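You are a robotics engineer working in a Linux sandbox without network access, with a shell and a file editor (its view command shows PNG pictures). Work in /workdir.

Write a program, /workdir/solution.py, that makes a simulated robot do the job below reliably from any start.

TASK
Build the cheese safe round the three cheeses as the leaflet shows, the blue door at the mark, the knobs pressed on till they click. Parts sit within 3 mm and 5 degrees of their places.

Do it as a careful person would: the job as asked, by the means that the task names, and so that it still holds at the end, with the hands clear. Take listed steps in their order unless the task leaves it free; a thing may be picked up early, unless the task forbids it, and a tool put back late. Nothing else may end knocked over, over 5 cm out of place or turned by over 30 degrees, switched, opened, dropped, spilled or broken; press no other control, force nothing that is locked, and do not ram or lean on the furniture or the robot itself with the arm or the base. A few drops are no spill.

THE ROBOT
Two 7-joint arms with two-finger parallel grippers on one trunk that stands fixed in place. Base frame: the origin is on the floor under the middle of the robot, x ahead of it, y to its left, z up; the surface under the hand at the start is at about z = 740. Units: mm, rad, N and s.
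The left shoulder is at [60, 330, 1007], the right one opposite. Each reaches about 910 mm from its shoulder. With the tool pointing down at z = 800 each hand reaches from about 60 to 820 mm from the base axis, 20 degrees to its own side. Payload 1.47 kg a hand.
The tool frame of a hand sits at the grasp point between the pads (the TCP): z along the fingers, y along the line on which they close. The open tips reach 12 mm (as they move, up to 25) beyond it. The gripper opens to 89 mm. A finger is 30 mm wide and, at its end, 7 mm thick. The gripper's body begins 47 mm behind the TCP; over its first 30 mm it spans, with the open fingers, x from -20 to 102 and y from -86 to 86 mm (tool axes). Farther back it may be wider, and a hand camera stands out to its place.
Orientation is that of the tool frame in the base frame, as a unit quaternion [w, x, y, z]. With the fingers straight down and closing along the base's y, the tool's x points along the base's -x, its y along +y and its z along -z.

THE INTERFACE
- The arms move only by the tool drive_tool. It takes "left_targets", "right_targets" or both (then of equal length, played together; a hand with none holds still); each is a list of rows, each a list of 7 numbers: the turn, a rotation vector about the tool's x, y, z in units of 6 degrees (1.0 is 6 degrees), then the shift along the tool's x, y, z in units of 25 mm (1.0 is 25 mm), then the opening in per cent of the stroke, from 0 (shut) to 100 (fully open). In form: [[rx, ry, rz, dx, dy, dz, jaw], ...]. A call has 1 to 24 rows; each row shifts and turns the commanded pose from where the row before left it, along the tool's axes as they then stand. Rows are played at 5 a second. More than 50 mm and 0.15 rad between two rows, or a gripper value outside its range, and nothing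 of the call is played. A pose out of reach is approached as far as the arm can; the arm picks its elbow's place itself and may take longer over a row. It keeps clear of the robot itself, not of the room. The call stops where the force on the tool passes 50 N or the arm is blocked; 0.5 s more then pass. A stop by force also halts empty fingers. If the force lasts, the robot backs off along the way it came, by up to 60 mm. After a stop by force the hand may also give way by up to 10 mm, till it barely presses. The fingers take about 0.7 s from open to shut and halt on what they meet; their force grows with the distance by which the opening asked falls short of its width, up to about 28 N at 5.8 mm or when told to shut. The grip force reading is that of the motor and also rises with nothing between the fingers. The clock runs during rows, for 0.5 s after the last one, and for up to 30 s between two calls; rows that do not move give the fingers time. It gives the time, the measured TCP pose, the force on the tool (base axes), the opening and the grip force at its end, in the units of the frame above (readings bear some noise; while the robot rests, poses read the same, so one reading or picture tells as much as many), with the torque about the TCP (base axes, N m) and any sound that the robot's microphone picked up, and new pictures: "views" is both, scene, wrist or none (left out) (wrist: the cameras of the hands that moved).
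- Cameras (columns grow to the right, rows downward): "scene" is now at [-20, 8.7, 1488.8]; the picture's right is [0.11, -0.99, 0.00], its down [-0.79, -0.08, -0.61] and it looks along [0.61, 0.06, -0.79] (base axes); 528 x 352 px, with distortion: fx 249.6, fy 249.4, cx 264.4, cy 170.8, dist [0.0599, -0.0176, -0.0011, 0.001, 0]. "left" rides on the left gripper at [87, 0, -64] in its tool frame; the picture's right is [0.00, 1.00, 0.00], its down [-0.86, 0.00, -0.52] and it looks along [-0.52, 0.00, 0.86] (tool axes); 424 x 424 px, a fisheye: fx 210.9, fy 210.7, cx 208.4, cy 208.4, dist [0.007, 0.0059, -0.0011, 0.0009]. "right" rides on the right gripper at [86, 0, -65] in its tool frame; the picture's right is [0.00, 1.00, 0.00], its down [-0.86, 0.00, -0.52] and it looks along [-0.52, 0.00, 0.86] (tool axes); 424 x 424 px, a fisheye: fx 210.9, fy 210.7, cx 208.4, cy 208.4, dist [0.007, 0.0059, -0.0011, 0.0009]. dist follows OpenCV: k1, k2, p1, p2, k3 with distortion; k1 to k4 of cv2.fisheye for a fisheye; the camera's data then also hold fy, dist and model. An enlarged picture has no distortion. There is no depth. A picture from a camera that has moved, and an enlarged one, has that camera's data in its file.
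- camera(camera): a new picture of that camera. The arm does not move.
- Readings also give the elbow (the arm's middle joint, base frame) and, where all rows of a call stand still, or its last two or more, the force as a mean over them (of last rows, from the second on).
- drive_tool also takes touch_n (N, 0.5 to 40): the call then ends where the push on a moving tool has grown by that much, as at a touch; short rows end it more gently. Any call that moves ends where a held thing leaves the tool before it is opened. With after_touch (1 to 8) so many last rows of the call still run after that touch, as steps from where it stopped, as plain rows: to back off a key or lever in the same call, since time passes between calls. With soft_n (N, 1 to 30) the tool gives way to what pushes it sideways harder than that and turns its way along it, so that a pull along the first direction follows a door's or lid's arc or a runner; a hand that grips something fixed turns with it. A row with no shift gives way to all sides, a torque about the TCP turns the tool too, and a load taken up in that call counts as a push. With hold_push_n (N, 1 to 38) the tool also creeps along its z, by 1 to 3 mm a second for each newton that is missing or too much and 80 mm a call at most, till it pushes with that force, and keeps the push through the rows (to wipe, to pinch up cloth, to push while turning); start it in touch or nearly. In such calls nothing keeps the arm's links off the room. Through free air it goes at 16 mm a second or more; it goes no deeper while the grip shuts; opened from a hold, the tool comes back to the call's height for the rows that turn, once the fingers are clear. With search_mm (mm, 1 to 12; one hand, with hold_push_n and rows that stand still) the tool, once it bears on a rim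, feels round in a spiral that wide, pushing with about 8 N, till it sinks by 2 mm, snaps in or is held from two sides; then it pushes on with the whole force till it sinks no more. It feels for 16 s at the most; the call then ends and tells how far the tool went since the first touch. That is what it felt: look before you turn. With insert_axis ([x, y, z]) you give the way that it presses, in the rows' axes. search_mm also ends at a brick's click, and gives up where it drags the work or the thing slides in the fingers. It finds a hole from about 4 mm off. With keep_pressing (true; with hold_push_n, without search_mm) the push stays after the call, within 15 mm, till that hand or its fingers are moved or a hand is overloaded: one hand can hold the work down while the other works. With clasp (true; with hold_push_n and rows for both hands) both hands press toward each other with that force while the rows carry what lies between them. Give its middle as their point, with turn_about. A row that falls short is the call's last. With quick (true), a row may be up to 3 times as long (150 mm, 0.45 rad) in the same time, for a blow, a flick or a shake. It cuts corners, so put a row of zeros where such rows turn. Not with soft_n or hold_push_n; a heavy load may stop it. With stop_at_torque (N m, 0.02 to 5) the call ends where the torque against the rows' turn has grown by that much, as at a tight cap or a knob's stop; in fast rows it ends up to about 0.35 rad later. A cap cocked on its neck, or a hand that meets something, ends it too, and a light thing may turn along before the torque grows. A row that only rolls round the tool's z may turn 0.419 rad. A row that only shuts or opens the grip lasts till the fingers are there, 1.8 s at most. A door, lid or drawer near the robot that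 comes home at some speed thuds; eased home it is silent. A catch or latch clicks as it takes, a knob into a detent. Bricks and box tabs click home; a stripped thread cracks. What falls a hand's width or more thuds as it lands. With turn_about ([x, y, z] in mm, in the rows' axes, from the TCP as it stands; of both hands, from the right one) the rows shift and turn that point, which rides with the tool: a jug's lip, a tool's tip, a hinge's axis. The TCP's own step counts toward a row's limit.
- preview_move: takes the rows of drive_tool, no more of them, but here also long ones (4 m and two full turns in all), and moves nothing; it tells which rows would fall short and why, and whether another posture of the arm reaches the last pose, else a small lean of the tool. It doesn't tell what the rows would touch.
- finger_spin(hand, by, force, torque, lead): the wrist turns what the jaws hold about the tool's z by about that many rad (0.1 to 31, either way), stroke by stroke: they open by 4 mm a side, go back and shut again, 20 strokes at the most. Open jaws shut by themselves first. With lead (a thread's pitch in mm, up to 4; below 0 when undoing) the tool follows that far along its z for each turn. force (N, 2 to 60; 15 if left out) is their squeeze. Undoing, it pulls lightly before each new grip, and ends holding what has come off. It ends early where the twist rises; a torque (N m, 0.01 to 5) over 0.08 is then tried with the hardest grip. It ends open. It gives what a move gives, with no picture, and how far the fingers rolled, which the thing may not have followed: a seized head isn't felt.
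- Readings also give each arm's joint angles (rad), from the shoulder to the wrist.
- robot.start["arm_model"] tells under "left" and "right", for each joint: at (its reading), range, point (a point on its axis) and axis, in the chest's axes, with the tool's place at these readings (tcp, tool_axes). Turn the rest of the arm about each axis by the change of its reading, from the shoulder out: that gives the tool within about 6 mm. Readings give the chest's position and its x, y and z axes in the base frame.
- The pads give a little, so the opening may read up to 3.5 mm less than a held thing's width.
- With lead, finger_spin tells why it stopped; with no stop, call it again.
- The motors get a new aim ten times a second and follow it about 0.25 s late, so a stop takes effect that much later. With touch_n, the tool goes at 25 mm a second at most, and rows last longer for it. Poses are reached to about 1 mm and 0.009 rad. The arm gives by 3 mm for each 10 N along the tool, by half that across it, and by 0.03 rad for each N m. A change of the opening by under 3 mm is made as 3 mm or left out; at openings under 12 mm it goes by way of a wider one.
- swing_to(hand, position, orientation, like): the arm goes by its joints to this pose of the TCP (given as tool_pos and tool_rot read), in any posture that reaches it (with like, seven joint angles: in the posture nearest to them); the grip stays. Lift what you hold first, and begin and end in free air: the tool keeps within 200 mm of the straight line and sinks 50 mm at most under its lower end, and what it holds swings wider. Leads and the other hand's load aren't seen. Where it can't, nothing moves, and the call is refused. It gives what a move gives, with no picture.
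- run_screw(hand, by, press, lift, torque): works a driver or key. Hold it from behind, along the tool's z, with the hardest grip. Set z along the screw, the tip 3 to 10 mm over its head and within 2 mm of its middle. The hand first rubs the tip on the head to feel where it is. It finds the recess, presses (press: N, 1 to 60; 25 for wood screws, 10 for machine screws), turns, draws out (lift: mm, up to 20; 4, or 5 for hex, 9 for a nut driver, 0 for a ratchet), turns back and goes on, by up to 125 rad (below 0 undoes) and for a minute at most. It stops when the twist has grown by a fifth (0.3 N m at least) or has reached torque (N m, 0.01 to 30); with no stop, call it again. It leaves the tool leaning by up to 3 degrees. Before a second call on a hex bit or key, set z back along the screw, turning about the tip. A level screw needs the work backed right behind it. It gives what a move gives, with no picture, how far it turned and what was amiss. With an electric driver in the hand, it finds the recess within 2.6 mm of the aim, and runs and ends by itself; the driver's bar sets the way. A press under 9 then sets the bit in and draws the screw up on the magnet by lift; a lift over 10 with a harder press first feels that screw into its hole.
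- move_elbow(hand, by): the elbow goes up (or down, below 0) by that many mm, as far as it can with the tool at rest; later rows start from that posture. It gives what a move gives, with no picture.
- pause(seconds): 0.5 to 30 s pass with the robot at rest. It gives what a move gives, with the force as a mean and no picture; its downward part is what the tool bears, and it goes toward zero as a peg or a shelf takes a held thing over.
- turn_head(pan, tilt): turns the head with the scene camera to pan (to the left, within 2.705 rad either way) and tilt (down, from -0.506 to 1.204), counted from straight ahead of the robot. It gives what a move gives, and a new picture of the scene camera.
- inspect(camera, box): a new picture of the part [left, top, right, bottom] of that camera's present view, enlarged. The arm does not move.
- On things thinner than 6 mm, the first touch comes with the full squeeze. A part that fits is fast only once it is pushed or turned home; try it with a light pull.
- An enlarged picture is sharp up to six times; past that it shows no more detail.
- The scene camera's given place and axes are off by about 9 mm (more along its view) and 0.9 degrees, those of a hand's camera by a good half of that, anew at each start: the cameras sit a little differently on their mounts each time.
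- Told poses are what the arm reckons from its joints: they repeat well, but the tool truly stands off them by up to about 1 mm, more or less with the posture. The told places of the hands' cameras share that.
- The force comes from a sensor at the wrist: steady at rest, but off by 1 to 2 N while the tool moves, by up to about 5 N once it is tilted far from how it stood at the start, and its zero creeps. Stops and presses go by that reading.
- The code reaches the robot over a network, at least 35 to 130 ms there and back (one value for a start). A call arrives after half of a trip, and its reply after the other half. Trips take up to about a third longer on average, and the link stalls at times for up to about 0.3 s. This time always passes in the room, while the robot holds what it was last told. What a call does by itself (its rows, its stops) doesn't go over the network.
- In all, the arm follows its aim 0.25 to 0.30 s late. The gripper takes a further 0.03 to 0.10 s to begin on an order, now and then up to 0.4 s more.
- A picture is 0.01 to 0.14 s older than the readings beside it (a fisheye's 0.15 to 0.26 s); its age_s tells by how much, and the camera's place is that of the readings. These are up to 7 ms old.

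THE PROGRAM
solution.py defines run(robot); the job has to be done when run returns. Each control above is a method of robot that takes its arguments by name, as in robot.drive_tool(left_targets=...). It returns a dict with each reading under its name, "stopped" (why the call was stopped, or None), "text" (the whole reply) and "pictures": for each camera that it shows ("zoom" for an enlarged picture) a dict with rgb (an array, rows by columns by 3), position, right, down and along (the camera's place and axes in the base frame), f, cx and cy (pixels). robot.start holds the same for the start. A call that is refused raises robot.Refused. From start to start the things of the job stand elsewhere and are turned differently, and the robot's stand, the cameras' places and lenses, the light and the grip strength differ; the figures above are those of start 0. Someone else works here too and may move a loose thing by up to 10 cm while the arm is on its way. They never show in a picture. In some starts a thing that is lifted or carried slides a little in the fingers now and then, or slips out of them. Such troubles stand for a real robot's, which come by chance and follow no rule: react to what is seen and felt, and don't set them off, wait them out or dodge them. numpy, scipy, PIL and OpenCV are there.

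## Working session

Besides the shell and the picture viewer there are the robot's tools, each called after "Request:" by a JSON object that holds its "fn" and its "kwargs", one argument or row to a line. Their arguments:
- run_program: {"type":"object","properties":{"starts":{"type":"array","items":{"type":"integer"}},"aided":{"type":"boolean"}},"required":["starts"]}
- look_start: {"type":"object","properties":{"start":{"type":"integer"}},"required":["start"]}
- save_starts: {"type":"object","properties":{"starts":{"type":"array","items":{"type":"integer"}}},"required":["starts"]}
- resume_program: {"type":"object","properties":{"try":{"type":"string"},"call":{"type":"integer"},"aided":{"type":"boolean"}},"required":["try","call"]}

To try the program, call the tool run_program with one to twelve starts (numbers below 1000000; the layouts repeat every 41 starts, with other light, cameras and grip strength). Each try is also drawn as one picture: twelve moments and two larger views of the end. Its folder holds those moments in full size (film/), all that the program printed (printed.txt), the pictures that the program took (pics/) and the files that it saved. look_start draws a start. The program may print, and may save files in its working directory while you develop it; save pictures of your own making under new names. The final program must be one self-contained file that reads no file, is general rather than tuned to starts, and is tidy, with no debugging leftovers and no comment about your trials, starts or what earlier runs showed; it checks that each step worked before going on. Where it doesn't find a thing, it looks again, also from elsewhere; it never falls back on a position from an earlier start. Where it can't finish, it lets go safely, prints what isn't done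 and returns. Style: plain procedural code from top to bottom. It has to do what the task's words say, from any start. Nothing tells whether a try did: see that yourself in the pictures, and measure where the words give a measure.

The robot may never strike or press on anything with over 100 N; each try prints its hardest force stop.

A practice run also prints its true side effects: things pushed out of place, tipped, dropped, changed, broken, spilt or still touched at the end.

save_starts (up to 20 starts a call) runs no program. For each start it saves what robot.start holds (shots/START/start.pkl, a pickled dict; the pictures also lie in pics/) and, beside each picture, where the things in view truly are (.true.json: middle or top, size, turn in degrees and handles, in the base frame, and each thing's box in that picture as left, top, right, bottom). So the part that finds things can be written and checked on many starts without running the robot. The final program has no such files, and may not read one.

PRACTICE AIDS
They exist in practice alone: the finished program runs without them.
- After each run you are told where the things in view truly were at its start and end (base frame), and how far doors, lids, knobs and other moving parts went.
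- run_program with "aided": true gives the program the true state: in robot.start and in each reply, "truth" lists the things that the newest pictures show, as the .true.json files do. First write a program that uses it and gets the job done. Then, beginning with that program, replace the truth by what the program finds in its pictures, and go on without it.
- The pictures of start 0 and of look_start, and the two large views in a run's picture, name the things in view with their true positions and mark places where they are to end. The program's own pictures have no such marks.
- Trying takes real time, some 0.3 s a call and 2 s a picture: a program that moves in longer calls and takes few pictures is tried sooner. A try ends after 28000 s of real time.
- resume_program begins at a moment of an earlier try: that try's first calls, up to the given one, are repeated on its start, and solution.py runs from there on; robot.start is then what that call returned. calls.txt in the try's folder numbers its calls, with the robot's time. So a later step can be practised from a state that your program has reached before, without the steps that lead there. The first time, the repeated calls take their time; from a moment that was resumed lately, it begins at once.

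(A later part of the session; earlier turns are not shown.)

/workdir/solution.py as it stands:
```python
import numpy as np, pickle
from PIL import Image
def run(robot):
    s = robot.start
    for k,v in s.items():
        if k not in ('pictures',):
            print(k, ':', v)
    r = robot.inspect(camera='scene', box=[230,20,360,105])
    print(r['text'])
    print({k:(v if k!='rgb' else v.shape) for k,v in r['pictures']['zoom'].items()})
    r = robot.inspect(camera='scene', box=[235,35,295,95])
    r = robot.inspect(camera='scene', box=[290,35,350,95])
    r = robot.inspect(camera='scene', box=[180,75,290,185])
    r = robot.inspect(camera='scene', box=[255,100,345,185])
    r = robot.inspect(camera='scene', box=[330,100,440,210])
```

View /workdir/dev/m.png

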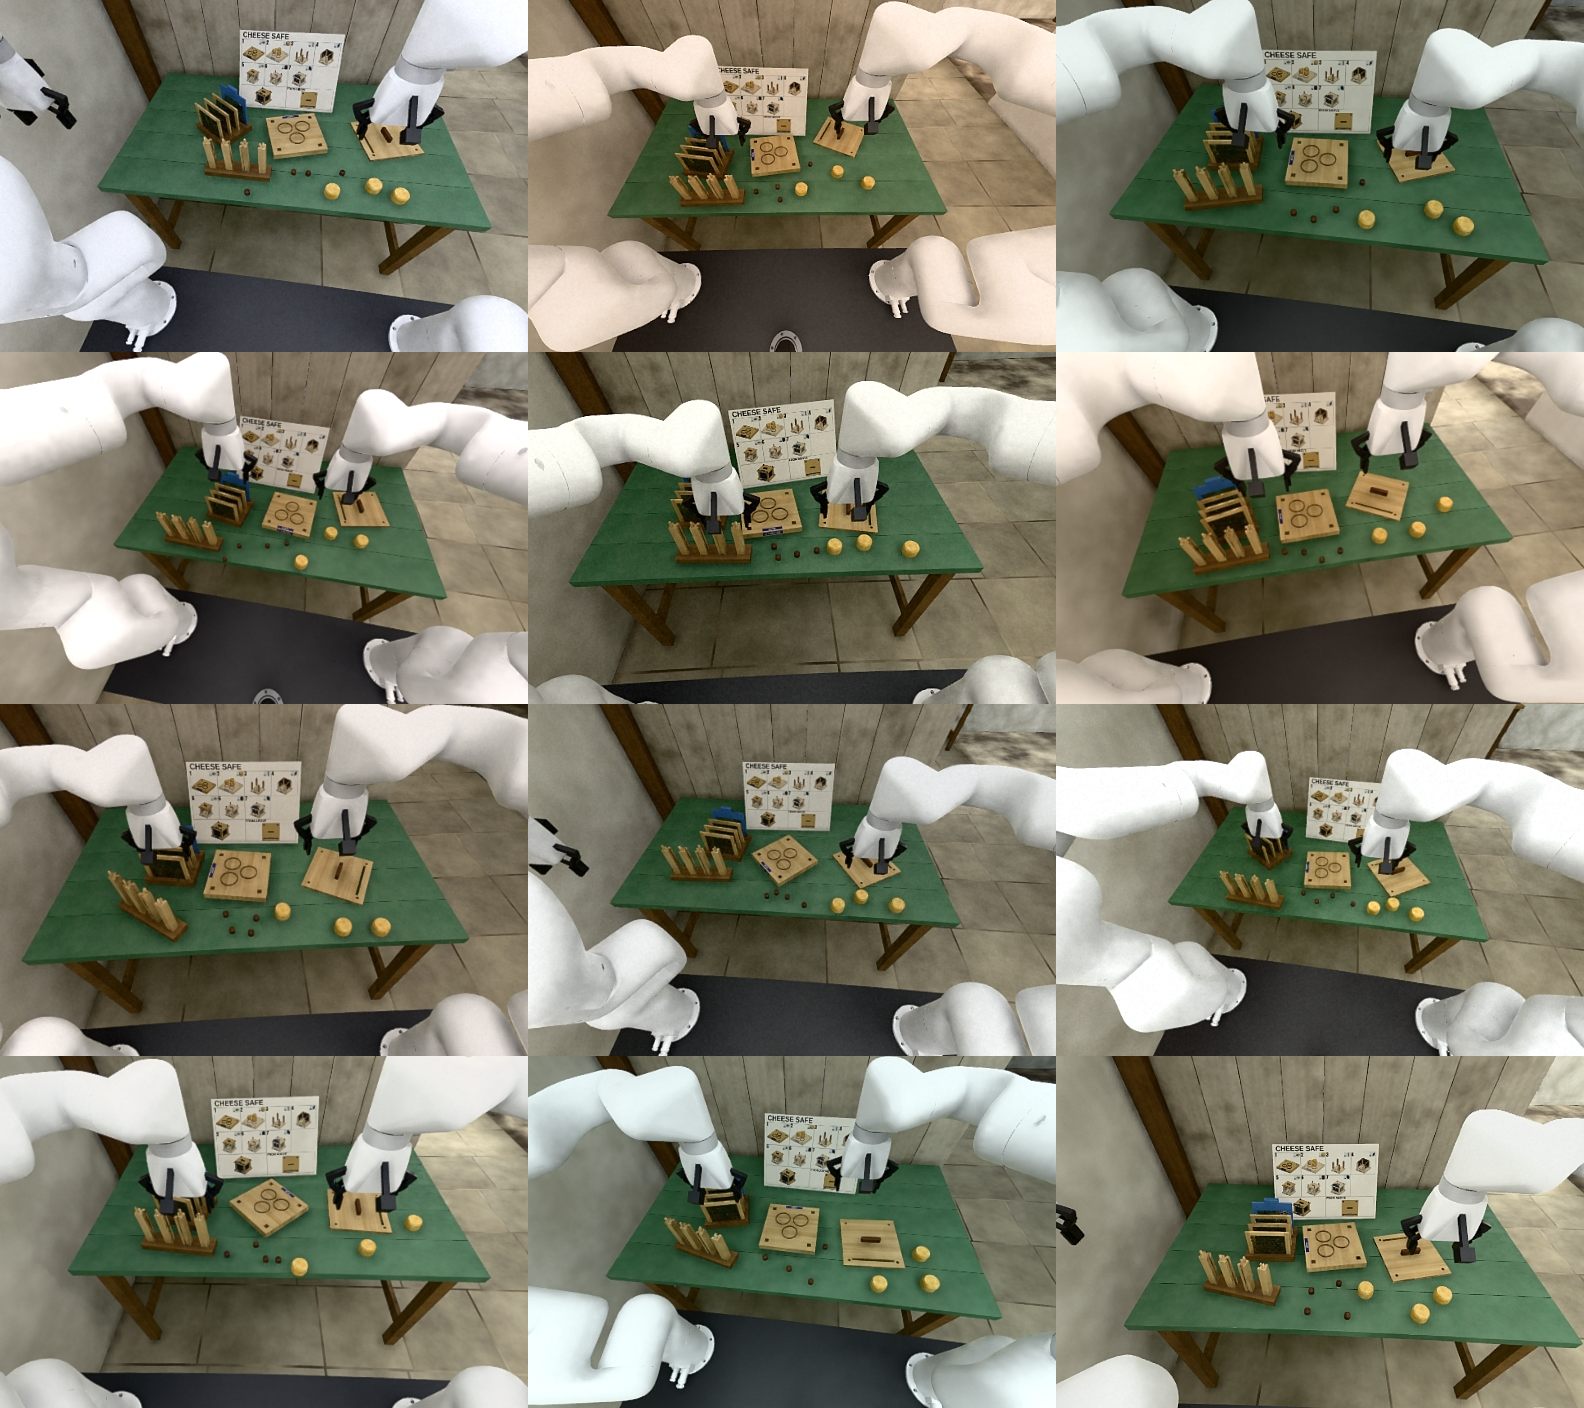

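```bash
cd /workdir; cat > dev/lib0.py <<'EOF'
import numpy as np, pickle, time
import cv2
from scipy.spatial.transform import Rotation as Rot
np.set_printoptions(precision=2, suppress=True, linewidth=200)
S = {}
def qR(q): return Rot.from_quat([q[1],q[2],q[3],q[0]]).as_matrix()
def Rq(R):
    q=Rot.from_matrix(R).as_quat(); return [float(q[3]),float(q[0]),float(q[1]),float(q[2])]
def Rz(d): return Rot.from_euler('z',d,degrees=True).as_matrix()
def Ry(d): return Rot.from_euler('y',d,degrees=True).as_matrix()
def Rx(d): return Rot.from_euler('x',d,degrees=True).as_matrix()
DOWN=np.diag([-1.,1,-1])
def ori(yaw,tilt=0):
    # tilt>0: fingers point away (along heading yaw)
    return Rz(yaw)@Ry(-tilt)@DOWN
def init(robot):
    S['robot']=robot; S['r']=dict(robot.start); S['jaw']={'left':100,'right':100}
def upd(r):
    S['r'].update(r); return r
def pose(h): return np.array(S['r'][h+'_tool_pos'],float), qR(S['r'][h+'_tool_rot'])
def rows_to(p,R,p1,R1,jaw,step=40,rstep=0.13):
    rv=Rot.from_matrix(R.T@R1).as_rotvec()
    n=max(1,int(np.ceil(max(np.linalg.norm(p1-p)/step,np.linalg.norm(rv)/rstep))))
    out=[]
    for i in range(n):
        Ri=R@Rot.from_rotvec(rv*i/n).as_matrix()
        out.append([float(v) for v in list(rv/n/np.radians(6))+list(Ri.T@(p1-p)/n/25)+[jaw]])
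    return out
def move(h,p1,R1=None,jaw=None,step=40,verbose=True,**kw):
    p,R=pose(h); p1=np.array(p1,float)
    if R1 is None: R1=R
    if jaw is not None: S['jaw'][h]=jaw
    rows=rows_to(p,R,p1,R1,S['jaw'][h],step)
    for i in range(0,len(rows),24):
        r=upd(S['robot'].drive_tool(**{h+'_targets':rows[i:i+24]},**kw))
        if r['stopped']: break
    p,R=pose(h)
    if verbose: print(h,'t',r['time_s'],'to',p1,'err',p-p1,'rot',np.degrees(Rot.from_matrix(R@R1.T).as_rotvec()),'F',r[h+'_contact_force'],'w',r[h+'_gripper_width'],r[h+'_gripper_force'],'stop',r['stopped'],'q',r[h+'_joint angles'])
    return r
CAMP=np.array([86.5,0,-64.5]); CAMA=np.array([-0.517,0,0.856])
def look_pose(target,dist,yaw,tilt):
    R=ori(yaw,tilt)
    return np.array(target,float)-R@(CAMP+CAMA*dist),R
def zoom(h,k=3,c=(208,208)):
    w=212/k
    return upd(S['robot'].inspect(camera=h,box=[c[0]-w,c[1]-w,c[0]+w,c[1]+w]))['pictures']['zoom']
EOF
cat > dev/t1.py <<'EOF'
def run(robot):
    init(robot)
    # leaflet, roof, base by the right hand
    r=move('right',[500,-250,1050],ori(0,0),views='wrist'); print(r['text'])
    move('right',*look_pose([900,-30,870],230,15,35))
    upd(robot.camera(camera='right'))
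    zoom('right',2); zoom('right',4,(170,160)); zoom('right',4,(250,160)); zoom('right',4,(170,240)); zoom('right',4,(250,240))
    move('right',[600,-200,1000],ori(0,0))
    move('right',*look_pose([722,-12,765],280,30,-5))
    upd(robot.camera(camera='right')); zoom('right',2)
    move('right',*look_pose([755,-371,755],280,0,-15))
    upd(robot.camera(camera='right')); zoom('right',2)
    move('right',[450,-400,1000],ori(0,0))
    move('left',*look_pose([521,186,900],250,0,-25))
    upd(robot.camera(camera='left')); zoom('left',2); zoom('left',5,(183,208)); zoom('left',5,(233,208))
    move('left',*look_pose([740,285,870],260,-37,-10))
    upd(robot.camera(camera='left')); zoom('left',2)
EOF
cat dev/lib0.py dev/t1.py > solution.py
```

```text
(no output)
```

Request:
{"fn": "run_program", "kwargs": {
  "starts": [0]
}}

```text
start 0: the program ran to its end; ended at 22 s after 24 calls; force stops 0; side effects: none; picture: runs/003_start0/film.png
truly, at the start (base frame, mm): cheese safe base middle [722.0, -12.0, 757.0], turned 105.0 degrees; small round cheese middle [464.0, -150.0, 758.0], turned 167.0 degrees; small round cheese middle [502.0, -291.0, 758.0], turned -84.0 degrees; small round cheese middle [472.0, -370.0, 758.0], turned -168.0 degrees; grooved post middle [523.0, 276.0, 831.0], turned -91.0 degrees; grooved post middle [522.0, 216.0, 831.0], turned -91.0 degrees; grooved post middle [521.0, 156.0, 831.0], turned 89.0 degrees; grooved post middle [520.0, 96.0, 831.0], turned -1.0 degrees; gauze panel middle [688.0, 324.0, 810.0], turned -127.0 degrees; gauze panel middle [722.0, 299.0, 810.0], turned -127.0 degrees; gauze panel middle [755.0, 273.0, 810.0], turned -127.0 degrees; sliding door panel middle [790.0, 247.0, 829.0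], turned -127.0 degrees; cheese safe roof middle [755.0, -371.0, 757.0], turned -164.0 degrees; post knob middle [538.0, -17.0, 750.0], turned 158.0 degrees; post knob middle [433.0, 140.0, 750.0], turned 163.0 degrees; post knob middle [539.0, -70.0, 750.0], turned 62.0 degrees
truly, at the end (base frame, mm): cheese safe base middle [722.0, -12.0, 757.0], turned 105.0 degrees; small round cheese middle [464.0, -150.0, 758.0], turned 167.0 degrees; small round cheese middle [502.0, -291.0, 758.0], turned -84.0 degrees; small round cheese middle [472.0, -370.0, 758.0], turned -168.0 degrees; grooved post middle [523.0, 276.0, 831.0], turned -91.0 degrees; grooved post middle [522.0, 216.0, 831.0], turned -91.0 degrees; grooved post middle [521.0, 156.0, 831.0], turned 89.0 degrees; grooved post middle [520.0, 96.0, 831.0], turned -1.0 degrees; gauze panel middle [688.0, 324.0, 810.0], turned -127.0 degrees; gauze panel middle [722.0, 299.0, 810.0], turned -127.0 degrees; gauze panel middle [755.0, 273.0, 810.0], turned -127.0 degrees; sliding door panel middle [790.0, 247.0, 829.0], turned -127.0 degrees; cheese safe roof middle [755.0, -371.0, 757.0], turned -164.0 degrees; post knob middle [538.0, -17.0, 750.0], turned 158.0 degrees; post knob middle [433.0, 140.0, 750.0], turned 163.0 degrees; post knob middle [539.0, -70.0, 750.0], turned 62.0 degrees
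right t 1.2 to [ 500. -250. 1050.] err [ 0.6 -0.2  0.3] rot [0.   0.23 0.  ] F [-0.2, 0.2, -0.2] w 88.8 0.0 stop None q [1.513, -0.325, -1.164, 1.908, -0.302, 1.377, -2.712]
time_s: 1.2
left_tool_pos: [374.7, 577.0, 1080.8]
left_tool_rot: [0.0, -0.001, 1.0, 0.0]
left_contact_force: [-0.1, 0.1, -0.3]
left_torque: [-0.01, -0.01, -0.01]
left_gripper_width: 88.8
left_gripper_force: 0.0
left_joint angles: [-0.853, -0.271, 0.161, 1.991, 0.044, 1.417, 2.438]
left_elbow: [47.9, 303.0, 1303.0]
right_tool_pos: [500.6, -250.2, 1050.3]
right_tool_rot: [-0.002, 0.0, 1.0, 0.0]
right_contact_force: [-0.2, 0.2, -0.2]
right_torque: [-0.03, -0.03, -0.01]
right_gripper_width: 88.8
right_gripper_force: 0.0
right_joint angles: [1.513, -0.325, -1.164, 1.908, -0.302, 1.377, -2.712]
right_elbow: [104.0, -407.0, 1291.0]
right joints allow a turn about the tool's z of: [5.934, -0.873]
chest position: [-0.1, -0.0, 1006.9]
chest axes: [[1.0, 0.0, 0.0], [0.0, 1.0, 0.0], [0.0, 0.0, 1.0]]
head pan, tilt: [0.106, 0.915]
right t 4.0 to [801.01 -56.52 959.85] err [-0.31  0.92  0.65] rot [-0.17 -0.14  0.13] F [-0.2, 0.4, -0.4] w 88.8 0.1 stop None q [3.007, -0.963, -2.248, 1.14, -1.052, 0.799, -2.557]
right t 7.0 to [ 600. -200. 1000.] err [-0.7  0.1 -0.3] rot [ 0.46 -0.23  0.  ] F [0.4, 0.1, -0.3] w 88.8 0.0 stop None q [2.452, -0.539, -1.943, 1.588, -0.504, 1.361, -2.574]
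right t 9.6 to [684.96 -33.39 944.59] err [-20.66 -43.71  13.61] rot [ 0.22 -1.11 -7.95] F [0.0, 0.1, 0.3] w 88.8 0.1 stop None q [3.068, -1.173, -1.676, 0.819, -1.187, 1.831, -2.759]
right t 11.5 to [ 744.07 -371.    939.29] err [-40.87 143.7    8.31] rot [ 1.18 -5.88 10.73] F [-0.3, 0.4, 0.1] w 88.8 0.0 stop None q [3.03, -1.215, -1.749, 0.496, -1.201, 1.953, -2.927]
right t 14.9 to [ 450. -400. 1000.] err [ 1.1 -0.6  1.1] rot [-0.23  0.11  0.23] F [0.1, 0.0, 0.0] w 88.8 0.1 stop None q [1.573, -1.276, -1.038, 2.108, -1.028, 1.847, -2.449]
left t 19.4 to [ 545.44  186.   1053.56] err [-0.84 -0.1  -0.06] rot [0.14 0.07 0.09] F [-0.7, 0.0, -0.3] w 88.8 0.0 stop None q [-2.323, -1.159, 1.267, 0.929, 1.246, 2.47, 2.829]
left t 21.9 to [ 724.23  296.88 1033.98] err [-100.63  -61.68   11.42] rot [ 2.69  7.52 20.29] F [-0.1, -0.4, -0.6] w 88.8 0.0 stop None q [-2.791, -1.082, 1.653, 0.316, 1.237, 2.311, 2.8]
```

```bash
cd /workdir; ls runs/003_start0/pics/*.png; cat runs/003_start0/calls.txt | cut -c1-200 | head -30; cat > dev/mont.py <<'EOF'
import sys, numpy as np
from PIL import Image
out=sys.argv[1]; cols=int(sys.argv[2]); ims=[Image.open(f).convert('RGB') for f in sys.argv[3:]]
w=max(i.width for i in ims); h=max(i.height for i in ims)
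rows=(len(ims)+cols-1)//cols
M=Image.new('RGB',(w*cols,h*rows))
for k,i in enumerate(ims): M.paste(i,((k%cols)*w,(k//cols)*h))
M.save(out)
EOF
python3 dev/mont.py dev/m.png 3 $(ls runs/003_start0/pics/*.png | tail -n +5 | head -6); python3 dev/mont.py dev/m2.png 4 $(ls runs/003_start0/pics/*.png | tail -n +11)
```

```text
runs/003_start0/pics/000_left.png
runs/003_start0/pics/000_right.png
runs/003_start0/pics/000_scene.png
runs/003_start0/pics/001_right.png
runs/003_start0/pics/003_right.png
runs/003_start0/pics/004_zoom.png
runs/003_start0/pics/005_zoom.png
runs/003_start0/pics/006_zoom.png
runs/003_start0/pics/007_zoom.png
runs/003_start0/pics/008_zoom.png
runs/003_start0/pics/012_right.png
runs/003_start0/pics/013_zoom.png
runs/003_start0/pics/015_right.png
runs/003_start0/pics/016_zoom.png
runs/003_start0/pics/020_left.png
runs/003_start0/pics/021_zoom.png
runs/003_start0/pics/022_zoom.png
runs/003_start0/pics/023_zoom.png
runs/003_start0/pics/026_left.png
runs/003_start0/pics/027_zoom.png
1 1.2 s drive_tool
2 4.0 s drive_tool
3 4.1 s camera
4 4.2 s inspect
5 4.4 s inspect
6 4.5 s inspect
7 4.7 s inspect
8 4.8 s inspect
9 7.0 s drive_tool
10 9.6 s drive_tool
11 9.7 s camera
12 9.8 s inspect
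13 11.5 s drive_tool
14 11.6 s camera
15 11.7 s inspect
16 14.9 s drive_tool
17 19.4 s drive_tool
18 19.5 s camera
19 19.6 s inspect
20 19.8 s inspect
21 19.9 s inspect
22 21.9 s drive_tool
23 22.0 s camera
24 22.1 s inspect
```

View /workdir/dev/m.png

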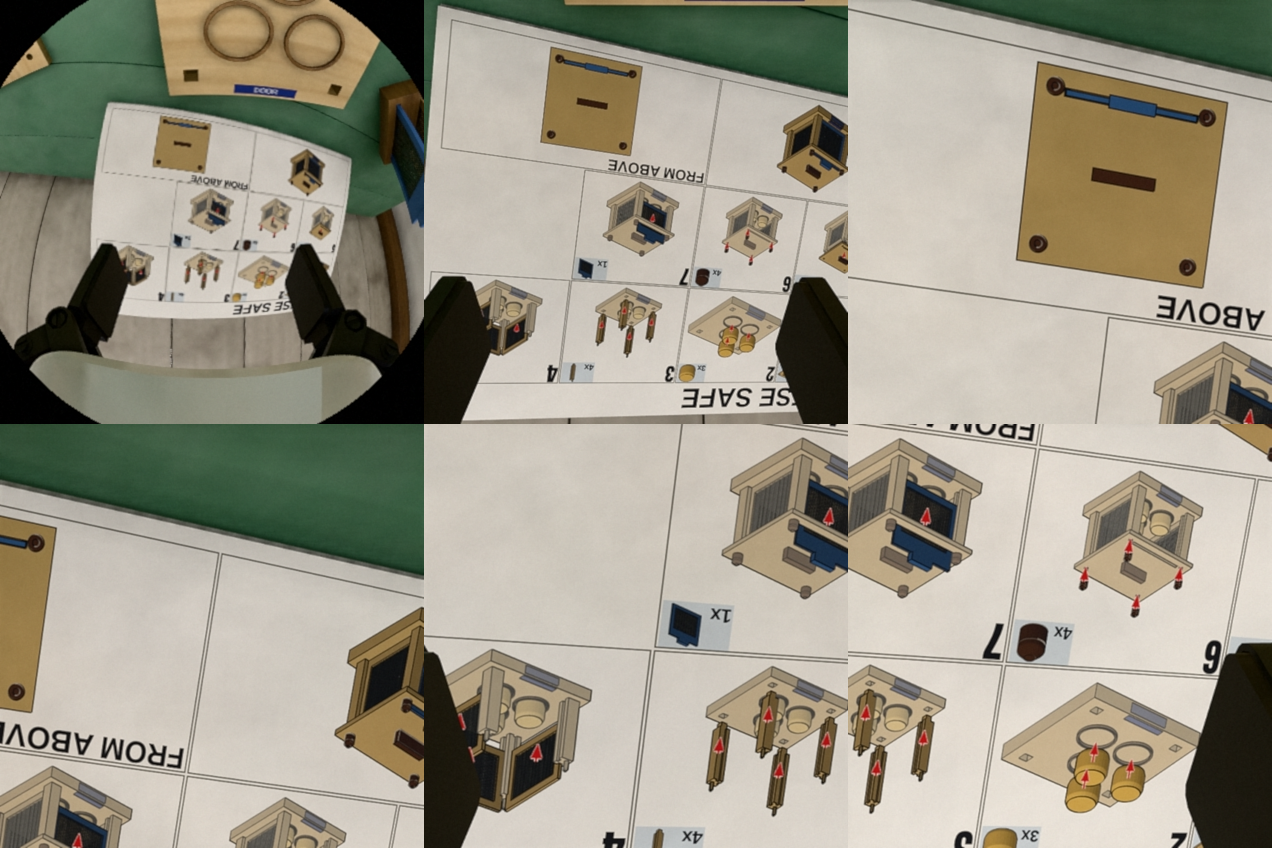

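View /workdir/dev/m2.png

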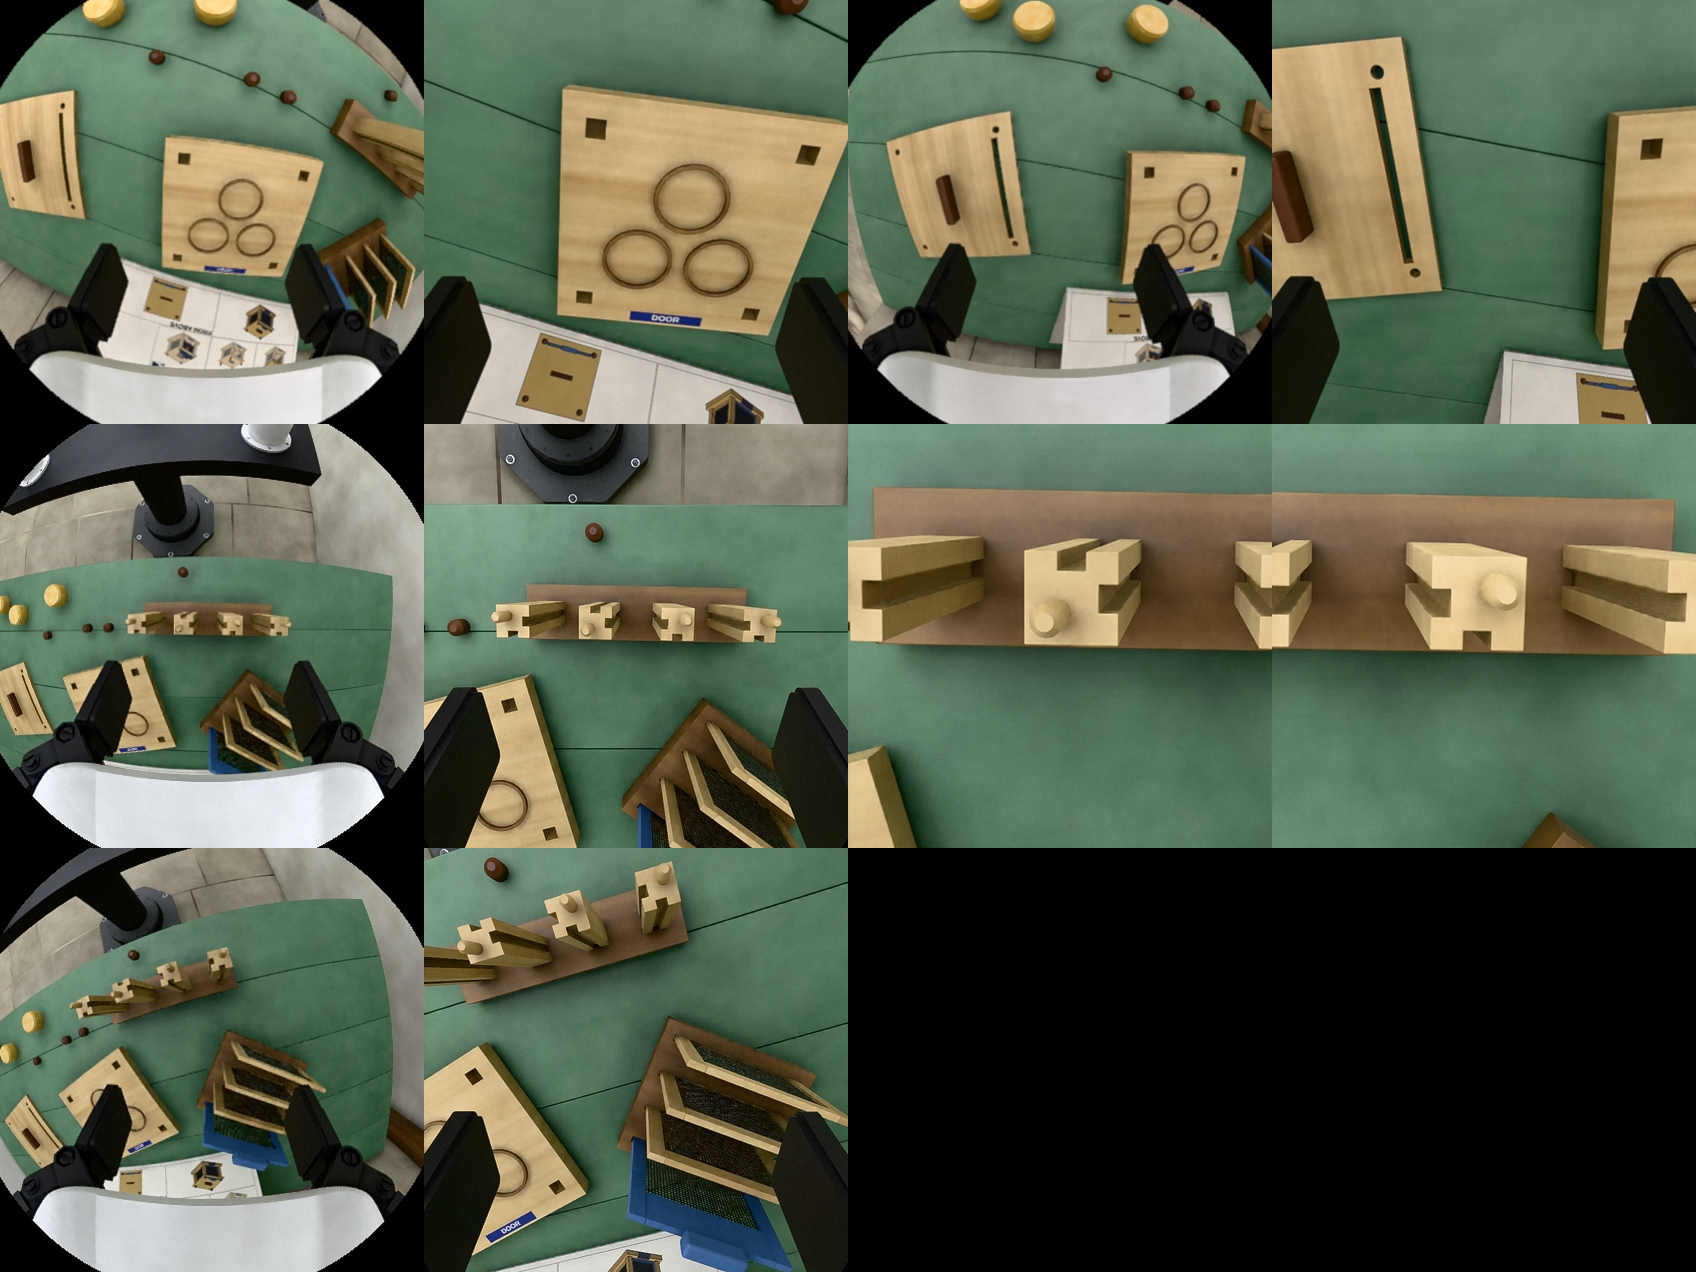

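```bash
cd /workdir; cat > dev/t2.py <<'EOF'
def run(robot):
    init(robot)
    r=robot.preview_move(right_targets=rows_to(*pose('right'),np.array([760,-12,800.]),ori(0,0),100,step=200))
    print(r)
    move('right',[680,-160,850],ori(15,10),jaw=0)
    move('right',[700,-165,768],ori(15,10))
    r=move('right',[690,-128,768],touch_n=12,step=5)
    r=move('right',[685,-105,768],touch_n=12,step=5,views='both'); print(r['text'])
    r=move('right',[667,-45,768],touch_n=12,step=5,views='both'); print(r['text'])
    move('right',[690,-165,768])
    move('right',[600,-200,950],views='both')
EOF
cat dev/lib0.py dev/t2.py > solution.py
python3 - <<'EOF'
import json
for s in range(12):
    t=json.load(open(f'/workdir/shots/{s}/pics/000_scene.true.json'))['things']
    print(s,[ (x['name'].split()[-1][:4],int(x['centre'][0]),int(x['centre'][1]),int(x['yaw'])) for x in t if x['name'] in('cheese safe base','sliding door panel','cheese safe roof','grooved post')])
EOF
```

```text
0 [('base', 722, -12, 105), ('post', 523, 276, -91), ('post', 522, 216, -91), ('post', 521, 156, 89), ('post', 520, 96, -1), ('pane', 790, 247, -127), ('roof', 755, -371, -164)]
1 [('base', 583, 57, -172), ('post', 360, 379, -89), ('post', 361, 319, -89), ('post', 362, 259, 91), ('post', 363, 199, 1), ('pane', 605, 333, -99), ('roof', 711, -273, 153)]
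2 [('base', 628, 94, -178), ('post', 420, 466, -76), ('post', 434, 408, -76), ('post', 449, 350, 104), ('post', 464, 292, 14), ('pane', 709, 409, -82), ('roof', 710, -252, 111)]
3 [('base', 575, 0, -98), ('post', 376, 482, -94), ('post', 373, 422, -94), ('post', 369, 362, 86), ('post', 365, 302, -4), ('pane', 627, 269, -101), ('roof', 671, -317, -171)]
4 [('base', 710, 60, -82), ('post', 532, 328, -92), ('post', 530, 268, -92), ('post', 527, 208, 88), ('post', 525, 148, -2), ('pane', 790, 297, -94), ('roof', 722, -242, -10)]
5 [('base', 559, -30, -178), ('post', 411, 326, -86), ('post', 416, 266, -86), ('post', 420, 206, 94), ('post', 425, 146, 4), ('pane', 639, 268, -75), ('roof', 623, -331, -120)]
6 [('base', 625, 57, 172), ('post', 519, 406, -124), ('post', 486, 356, -124), ('post', 452, 306, 56), ('post', 418, 257, -34), ('pane', 743, 280, -99), ('roof', 619, -299, -26)]
7 [('base', 659, 78, -139), ('post', 550, 503, -88), ('post', 552, 443, -88), ('post', 553, 383, 92), ('post', 555, 323, 2), ('pane', 796, 339, -97), ('roof', 666, -281, 29)]
8 [('base', 604, 56, -175), ('post', 414, 439, -95), ('post', 409, 379, -95), ('post', 404, 320, 85), ('post', 399, 260, -5), ('pane', 739, 328, -124), ('roof', 633, -274, 119)]
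9 [('base', 733, -3, 41), ('post', 561, 382, -96), ('post', 554, 323, -96), ('post', 547, 263, 84), ('post', 540, 203, -6), ('pane', 778, 281, -108), ('roof', 729, -335, -5)]
10 [('base', 512, 94, 88), ('post', 400, 484, -105), ('post', 384, 426, -105), ('post', 368, 368, 75), ('post', 353, 310, -15), ('pane', 642, 385, -77), ('roof', 481, -212, -87)]
11 [('base', 671, -34, -171), ('post', 493, 345, -102), ('post', 481, 286, -102), ('post', 469, 227, 78), ('post', 456, 169, -12), ('pane', 742, 191, -89), ('roof', 649, -318, 102)]
```

Request:
{"fn": "run_program", "kwargs": {
  "starts": [0]
}}

```text
start 0: the program ran to its end; ended at 14 s after 8 calls; force stops 0; side effects: none; picture: runs/004_start0/film.png
truly, at the start (base frame, mm): cheese safe base middle [722.0, -12.0, 757.0], turned 105.0 degrees; small round cheese middle [464.0, -150.0, 758.0], turned 167.0 degrees; small round cheese middle [502.0, -291.0, 758.0], turned -84.0 degrees; small round cheese middle [472.0, -370.0, 758.0], turned -168.0 degrees; grooved post middle [523.0, 276.0, 831.0], turned -91.0 degrees; grooved post middle [522.0, 216.0, 831.0], turned -91.0 degrees; grooved post middle [521.0, 156.0, 831.0], turned 89.0 degrees; grooved post middle [520.0, 96.0, 831.0], turned -1.0 degrees; gauze panel middle [688.0, 324.0, 810.0], turned -127.0 degrees; gauze panel middle [722.0, 299.0, 810.0], turned -127.0 degrees; gauze panel middle [755.0, 273.0, 810.0], turned -127.0 degrees; sliding door panel middle [790.0, 247.0, 829.0], turned -127.0 degrees; cheese safe roof middle [755.0, -371.0, 757.0], turned -164.0 degrees; post knob middle [538.0, -17.0, 750.0], turned 158.0 degrees; post knob middle [433.0, 140.0, 750.0], turned 163.0 degrees; post knob middle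 [539.0, -70.0, 750.0], turned 62.0 degrees
truly, at the end (base frame, mm): cheese safe base middle [719.0, 23.0, 757.0], turned 99.0 degrees; small round cheese middle [464.0, -150.0, 758.0], turned 167.0 degrees; small round cheese middle [502.0, -291.0, 758.0], turned -84.0 degrees; small round cheese middle [472.0, -370.0, 758.0], turned -168.0 degrees; grooved post middle [523.0, 276.0, 831.0], turned -91.0 degrees; grooved post middle [522.0, 216.0, 831.0], turned -91.0 degrees; grooved post middle [521.0, 156.0, 831.0], turned 89.0 degrees; grooved post middle [520.0, 96.0, 831.0], turned -1.0 degrees; gauze panel middle [688.0, 324.0, 810.0], turned -127.0 degrees; gauze panel middle [722.0, 299.0, 810.0], turned -127.0 degrees; gauze panel middle [755.0, 273.0, 810.0], turned -127.0 degrees; sliding door panel middle [790.0, 247.0, 829.0], turned -127.0 degrees; cheese safe roof middle [755.0, -371.0, 757.0], turned -164.0 degrees; post knob middle [538.0, -17.0, 750.0], turned 158.0 degrees; post knob middle [433.0, 140.0, 750.0], turned 163.0 degrees; post knob middle [539.0, -70.0, 750.0], turned 62.0 degrees
 0.02, 0.0]
left_gripper_width: 88.8
left_gripper_force: 0.1
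left_joint angles: [-0.853, -0.271, 0.161, 1.99, 0.044, 1.417, 2.438]
left_elbow: [47.9, 303.0, 1303.0]
right_tool_pos: [689.8, -125.2, 768.4]
right_tool_rot: [0.088, -0.129, 0.988, 0.008]
right_contact_force: [0.1, 0.2, 0.2]
right_torque: [-0.03, 0.03, 0.0]
right_gripper_width: 0.0
right_gripper_force: 22.7
right_joint angles: [0.087, 0.805, 0.288, 1.543, -0.353, 0.665, -2.868]
right_elbow: [304.0, -293.9, 1174.0]
right joints allow a turn about the tool's z of: [6.283, -0.349]
chest position: [-0.1, -0.0, 1006.9]
chest axes: [[1.0, 0.0, 0.0], [0.0, 1.0, 0.0], [0.0, 0.0, 1.0]]
head pan, tilt: [0.106, 0.915]
stopped in row 4 (right hand): the force on the tool changed by as much as was asked; the commanded pose now lies on the row's line, as far along as the tool got
right t 10.4 to [667. -45. 768.] err [ 18.1 -63.1   0.1] rot [-0.35  0.07 -0.03] F [-0.2, 0.5, -0.1] w 0.0 22.5 stop stopped in row 7 (right hand): the force on the tool changed by as much as was asked; the commanded pose now lies on the row's line, as far along as the tool got q [0.119, 0.81, 0.286, 1.534, -0.365, 0.674, -2.831]
time_s: 10.4
left_tool_pos: [374.7, 577.0, 1080.9]
left_tool_rot: [0.0, -0.001, 1.0, 0.0]
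left_contact_force: [0.1, -0.1, 0.1]
left_torque: [0.01, 0.01, -0.01]
left_gripper_width: 88.8
left_gripper_force: 0.1
left_joint angles: [-0.853, -0.271, 0.161, 1.99, 0.044, 1.417, 2.438]
left_elbow: [47.9, 303.0, 1303.0]
right_tool_pos: [685.1, -108.1, 768.1]
right_tool_rot: [0.087, -0.129, 0.988, 0.005]
right_contact_force: [-0.2, 0.5, -0.1]
right_torque: [-0.06, -0.03, -0.01]
right_gripper_width: 0.0
right_gripper_force: 22.5
right_joint angles: [0.119, 0.81, 0.286, 1.534, -0.365, 0.674, -2.831]
right_elbow: [303.2, -286.0, 1172.8]
right joints allow a turn about the tool's z of: [6.283, -0.524]
chest position: [-0.1, -0.0, 1006.9]
chest axes: [[1.0, 0.0, 0.0], [0.0, 1.0, 0.0], [0.0, 0.0, 1.0]]
head pan, tilt: [0.106, 0.915]
stopped in row 7 (right hand): the force on the tool changed by as much as was asked; the commanded pose now lies on the row's line, as far along as the tool got
right t 12.3 to [ 690. -165.  768.] err [ 0.1  0.8 -1.3] rot [ 0.55 -0.05  0.4 ] F [0.0, 0.1, -0.2] w 0.0 22.6 stop None q [0.0, 0.778, 0.309, 1.604, -0.354, 0.634, -2.934]
right t 14.3 to [ 600. -200.  950.] err [-0.5 -0.3  0.9] rot [0. 0. 0.] F [0.1, 0.2, -0.1] w 0.0 23.3 stop None q [-0.328, 0.206, 0.6, 1.927, -0.154, 0.869, -3.068]
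```

```bash
cd /workdir; head -c 2500 runs/004_start0/printed.txt
```

```text
{'stopped': None, 'text': 'right hand would fall short: row 3 (row 3: the arm is stretched; short by 60.0 mm and 0.0 rad; no clear posture reaches the last pose from here; it does with the tool turned by [0.367, -0.367, 0.0] rad about the base axes)', 'right hand would fall short': 'row 3 (row 3: the arm is stretched; short by 60.0 mm and 0.0 rad; no clear posture reaches the last pose from here; it does with the tool turned by [0.367, -0.367, 0.0] rad about the base axes)', 'pictures': {}}
right t 3.5 to [ 680. -160.  850.] err [-0.3  0.1  1.1] rot [ 0.29  0.2  -0.09] F [0.0, 0.3, -0.2] w 0.0 22.6 stop None q [0.134, 0.585, 0.161, 1.63, -0.12, 0.763, -3.061]
right t 4.8 to [ 700. -165.  768.] err [ 0.2  0.4 -0.9] rot [-0.16  0.03 -0.02] F [0.1, 0.7, -0.4] w 0.0 23.0 stop None q [0.019, 0.806, 0.29, 1.548, -0.333, 0.66, -2.951]
right t 7.1 to [ 690. -128.  768.] err [ 1.2 -4.4  0.4] rot [-0.22 -0.03 -0.13] F [-0.9, -4.2, 0.6] w 0.0 22.4 stop None q [0.077, 0.803, 0.286, 1.545, -0.347, 0.667, -2.883]
right t 8.5 to [ 685. -105.  768.] err [  4.8 -20.2   0.4] rot [ 0.03 -0.23 -0.  ] F [0.1, 0.2, 0.2] w 0.0 22.7 stop stopped in row 4 (right hand): the force on the tool changed by as much as was asked; the commanded pose now lies on the row's line, as far along as the tool got q [0.087, 0.805, 0.288, 1.543, -0.353, 0.665, -2.868]
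time_s: 8.5
left_tool_pos: [374.7, 577.0, 1080.9]
left_tool_rot: [0.0, -0.001, 1.0, 0.0]
left_contact_force: [0.2, 0.0, -0.3]
left_torque: [-0.01, 0.02, 0.0]
left_gripper_width: 88.8
left_gripper_force: 0.1
left_joint angles: [-0.853, -0.271, 0.161, 1.99, 0.044, 1.417, 2.438]
left_elbow: [47.9, 303.0, 1303.0]
right_tool_pos: [689.8, -125.2, 768.4]
right_tool_rot: [0.088, -0.129, 0.988, 0.008]
right_contact_force: [0.1, 0.2, 0.2]
right_torque: [-0.03, 0.03, 0.0]
right_gripper_width: 0.0
right_gripper_force: 22.7
right_joint angles: [0.087, 0.805, 0.288, 1.543, -0.353, 0.665, -2.868]
right_elbow: [304.0, -293.9, 1174.0]
right joints allow a turn about the tool's z of: [6.283, -0.349]
chest position: [-0.1, -0.0, 1006.9]
chest axes: [[1.0, 0.0, 0.0], [0.0, 1.0, 0.0], [0.0, 0.0, 1.0]]
head pan, tilt: [0.106, 0.915]
stopped in row 4 (right hand): the force on the tool changed by as much as was asked; the commanded pose now lies on the row's line, as far along as the tool got
right t 10.4 to [667. -45. 768.] err [ 18.1 -63.1   0.1] rot [-0.35  0.07 -0.03] F [-0.2, 0.5, -0.1] w 0.0 22.5 stop stopped in row 7 (right hand): the force on the to
```

View /workdir/runs/004_start0/film.png

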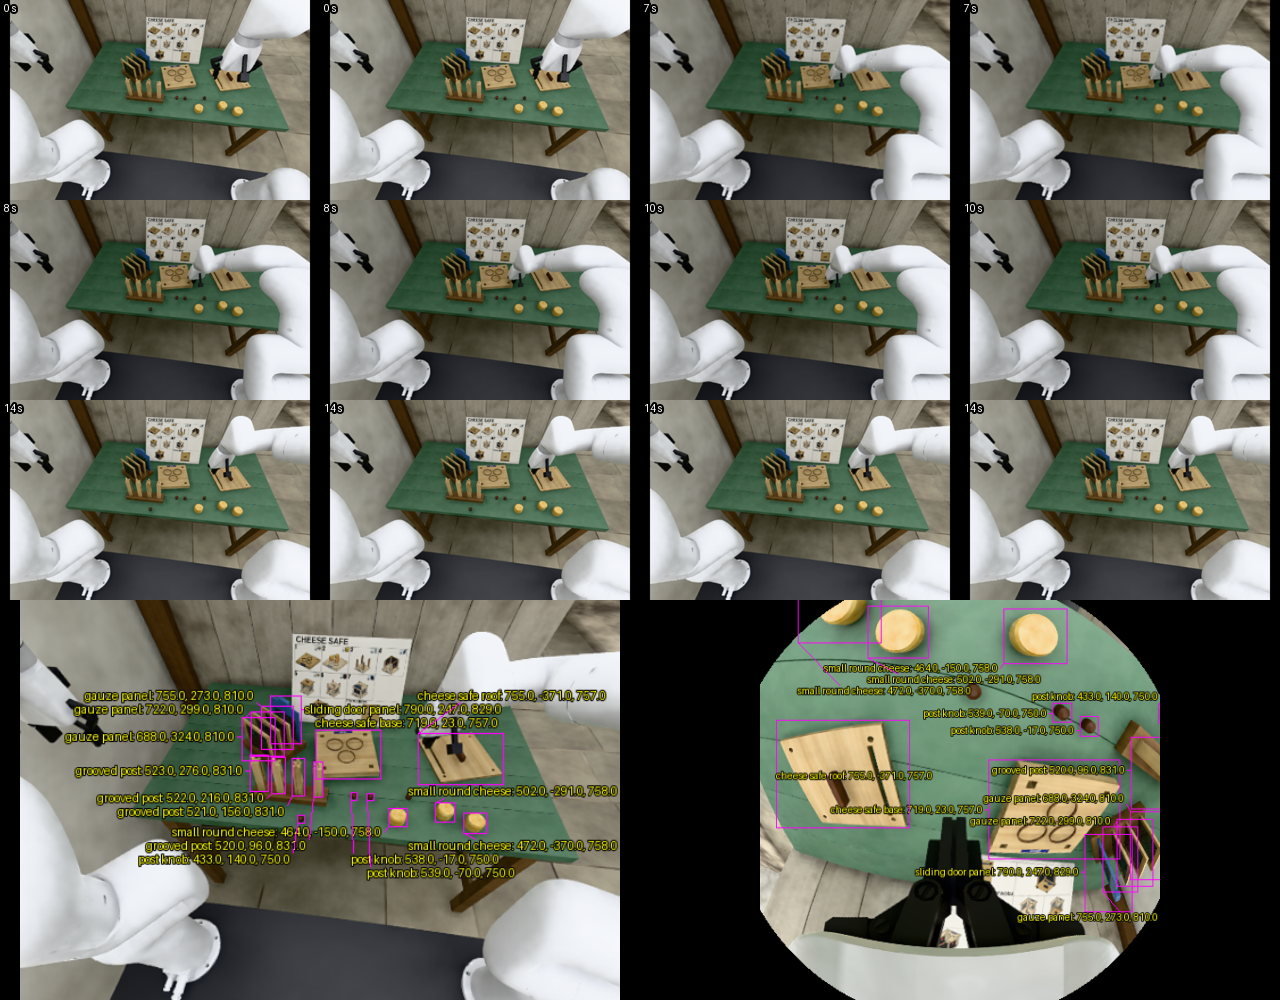

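```bash
cd /workdir; cat runs/003_start0/pics/013_zoom.json; echo; cat runs/003_start0/pics/012_right.json; echo; cat > dev/geo.py <<'EOF'
import json, numpy as np, cv2
from PIL import Image
def load(path):
    d=json.load(open(path+'.json')); d['rgb']=np.array(Image.open(path+'.png').convert('RGB'))
    for k in('position','right','down','along'): d[k]=np.array(d[k],float)
    return d
def proj(pic,P):
    Q=(np.asarray(P,float)-pic['position'])@np.array([pic['right'],pic['down'],pic['along']]).T
    x,y=Q[...,0]/Q[...,2],Q[...,1]/Q[...,2]
    m=pic.get('model'); d=pic.get('dist')
    if m=='fisheye':
        r=np.hypot(Q[...,0],Q[...,1])+1e-9; t=np.arctan2(r,Q[...,2]); t2=t*t
        td=t*(1+t2*(d[0]+t2*(d[1]+t2*(d[2]+t2*d[3])))); x,y=Q[...,0]/r*td,Q[...,1]/r*td
    elif m=='radial':
        r2=x*x+y*y; k=1+r2*(d[0]+r2*(d[1]+r2*d[4]))
        x,y=x*k+2*d[2]*x*y+d[3]*(r2+2*x*x), y*k+d[2]*(r2+2*y*y)+2*d[3]*x*y
    return np.stack([pic['cx']+pic['f']*x,pic['cy']+pic.get('fy',pic['f'])*y],-1)
def ortho(pic,c,yaw,z,half,res):
    a=np.radians(yaw); u=np.array([np.cos(a),np.sin(a)]); v=np.array([-u[1],u[0]])
    t=np.arange(-half,half+1e-6,res)
    X,Y=np.meshgrid(t,-t)
    P=np.zeros(X.shape+(3,)); P[...,:2]=np.array(c[:2])+X[...,None]*u+Y[...,None]*v; P[...,2]=z
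    uv=proj(pic,P).astype(np.float32)
    return cv2.remap(pic['rgb'],uv[...,0],uv[...,1],cv2.INTER_CUBIC)
EOF
cat > dev/a.py <<'EOF'
import sys; sys.path.insert(0,'dev')
from geo import *
p=load('runs/003_start0/pics/013_zoom'); q=load('runs/003_start0/pics/015_right')
a=ortho(p,(722,-12),105,770,125,0.3125); b=ortho(q,(755,-371),-164,750,125,0.3125)
Image.fromarray(np.hstack([a,b])).save('dev/m.png')
EOF
python3 dev/a.py
```

```text
{"position": [588.8, -107.1, 1028.6], "right": [-0.3737, 0.9275, -0.0068], "down": [0.824, 0.3353, 0.4568], "along": [0.4259, 0.1651, -0.8895], "f": 350.3, "cx": 212.8, "cy": 212.8, "age_s": 0.219}
{"position": [588.7, -107.1, 1028.6], "right": [-0.3738, 0.9274, -0.0068], "down": [0.8239, 0.3355, 0.4567], "along": [0.4259, 0.1651, -0.8895], "f": 210.9, "cx": 208.4, "cy": 208.4, "fy": 210.7, "dist": [0.007, 0.0059, -0.0011, 0.0009], "model": "fisheye", "age_s": 0.233}
```

View /workdir/dev/m.png

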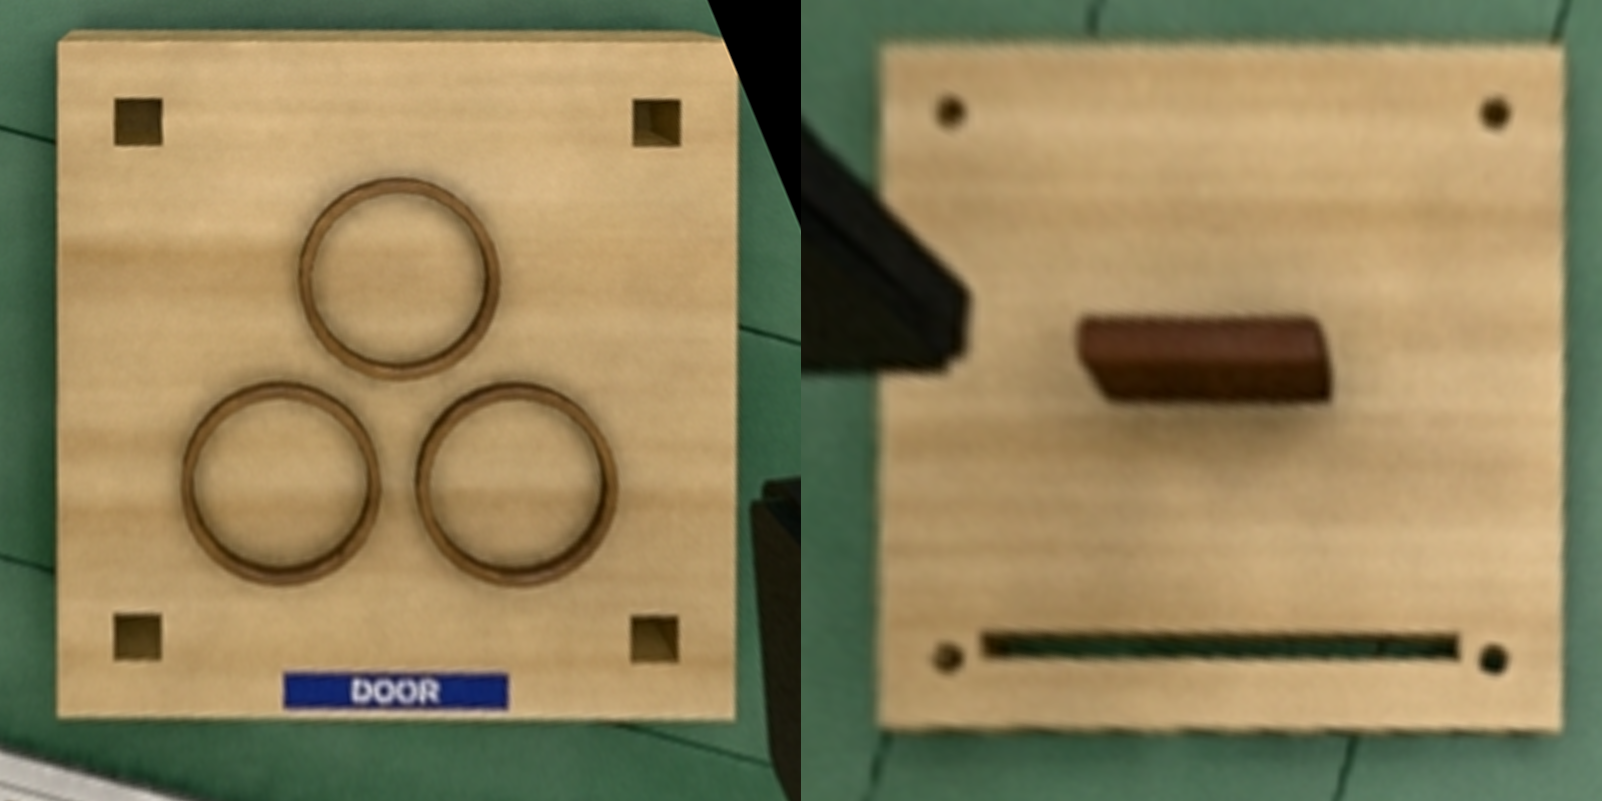

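```bash
cd /workdir; cat > dev/t3.py <<'EOF'
def run(robot):
    init(robot)
    B=np.array([722,-12,0.]); RB=Rz(105)
    ring=B+RB@np.array([0,31.5,0])
    print(ring)
    R=ori(15,10)
    move('right',ring+[0,0,850],R,jaw=90)
    r=move('right',ring+[0,0,800],R)
    r=move('right',ring+[0,0,770],R,touch_n=5,step=4); print(r['stopped'])
    p,_=pose('right')
    move('right',p+[0,0,1],R)
    r=move('right',p+[0,0,1],R,jaw=0,views='wrist')
    r=move('right',p+[0,0,1],R,jaw=0)
    p,_=pose('right')
    r=move('right',p+[-30,-65,0],R,step=10,views='both')
    p,_=pose('right')
    r=move('right',p,Rz(-35)@R,step=10,views='both')
    r=move('right',p,jaw=100)
    r=move('right',p+[0,0,100],views='both')
EOF
cat dev/lib0.py dev/t3.py > solution.py
```

```text
(no output)
```

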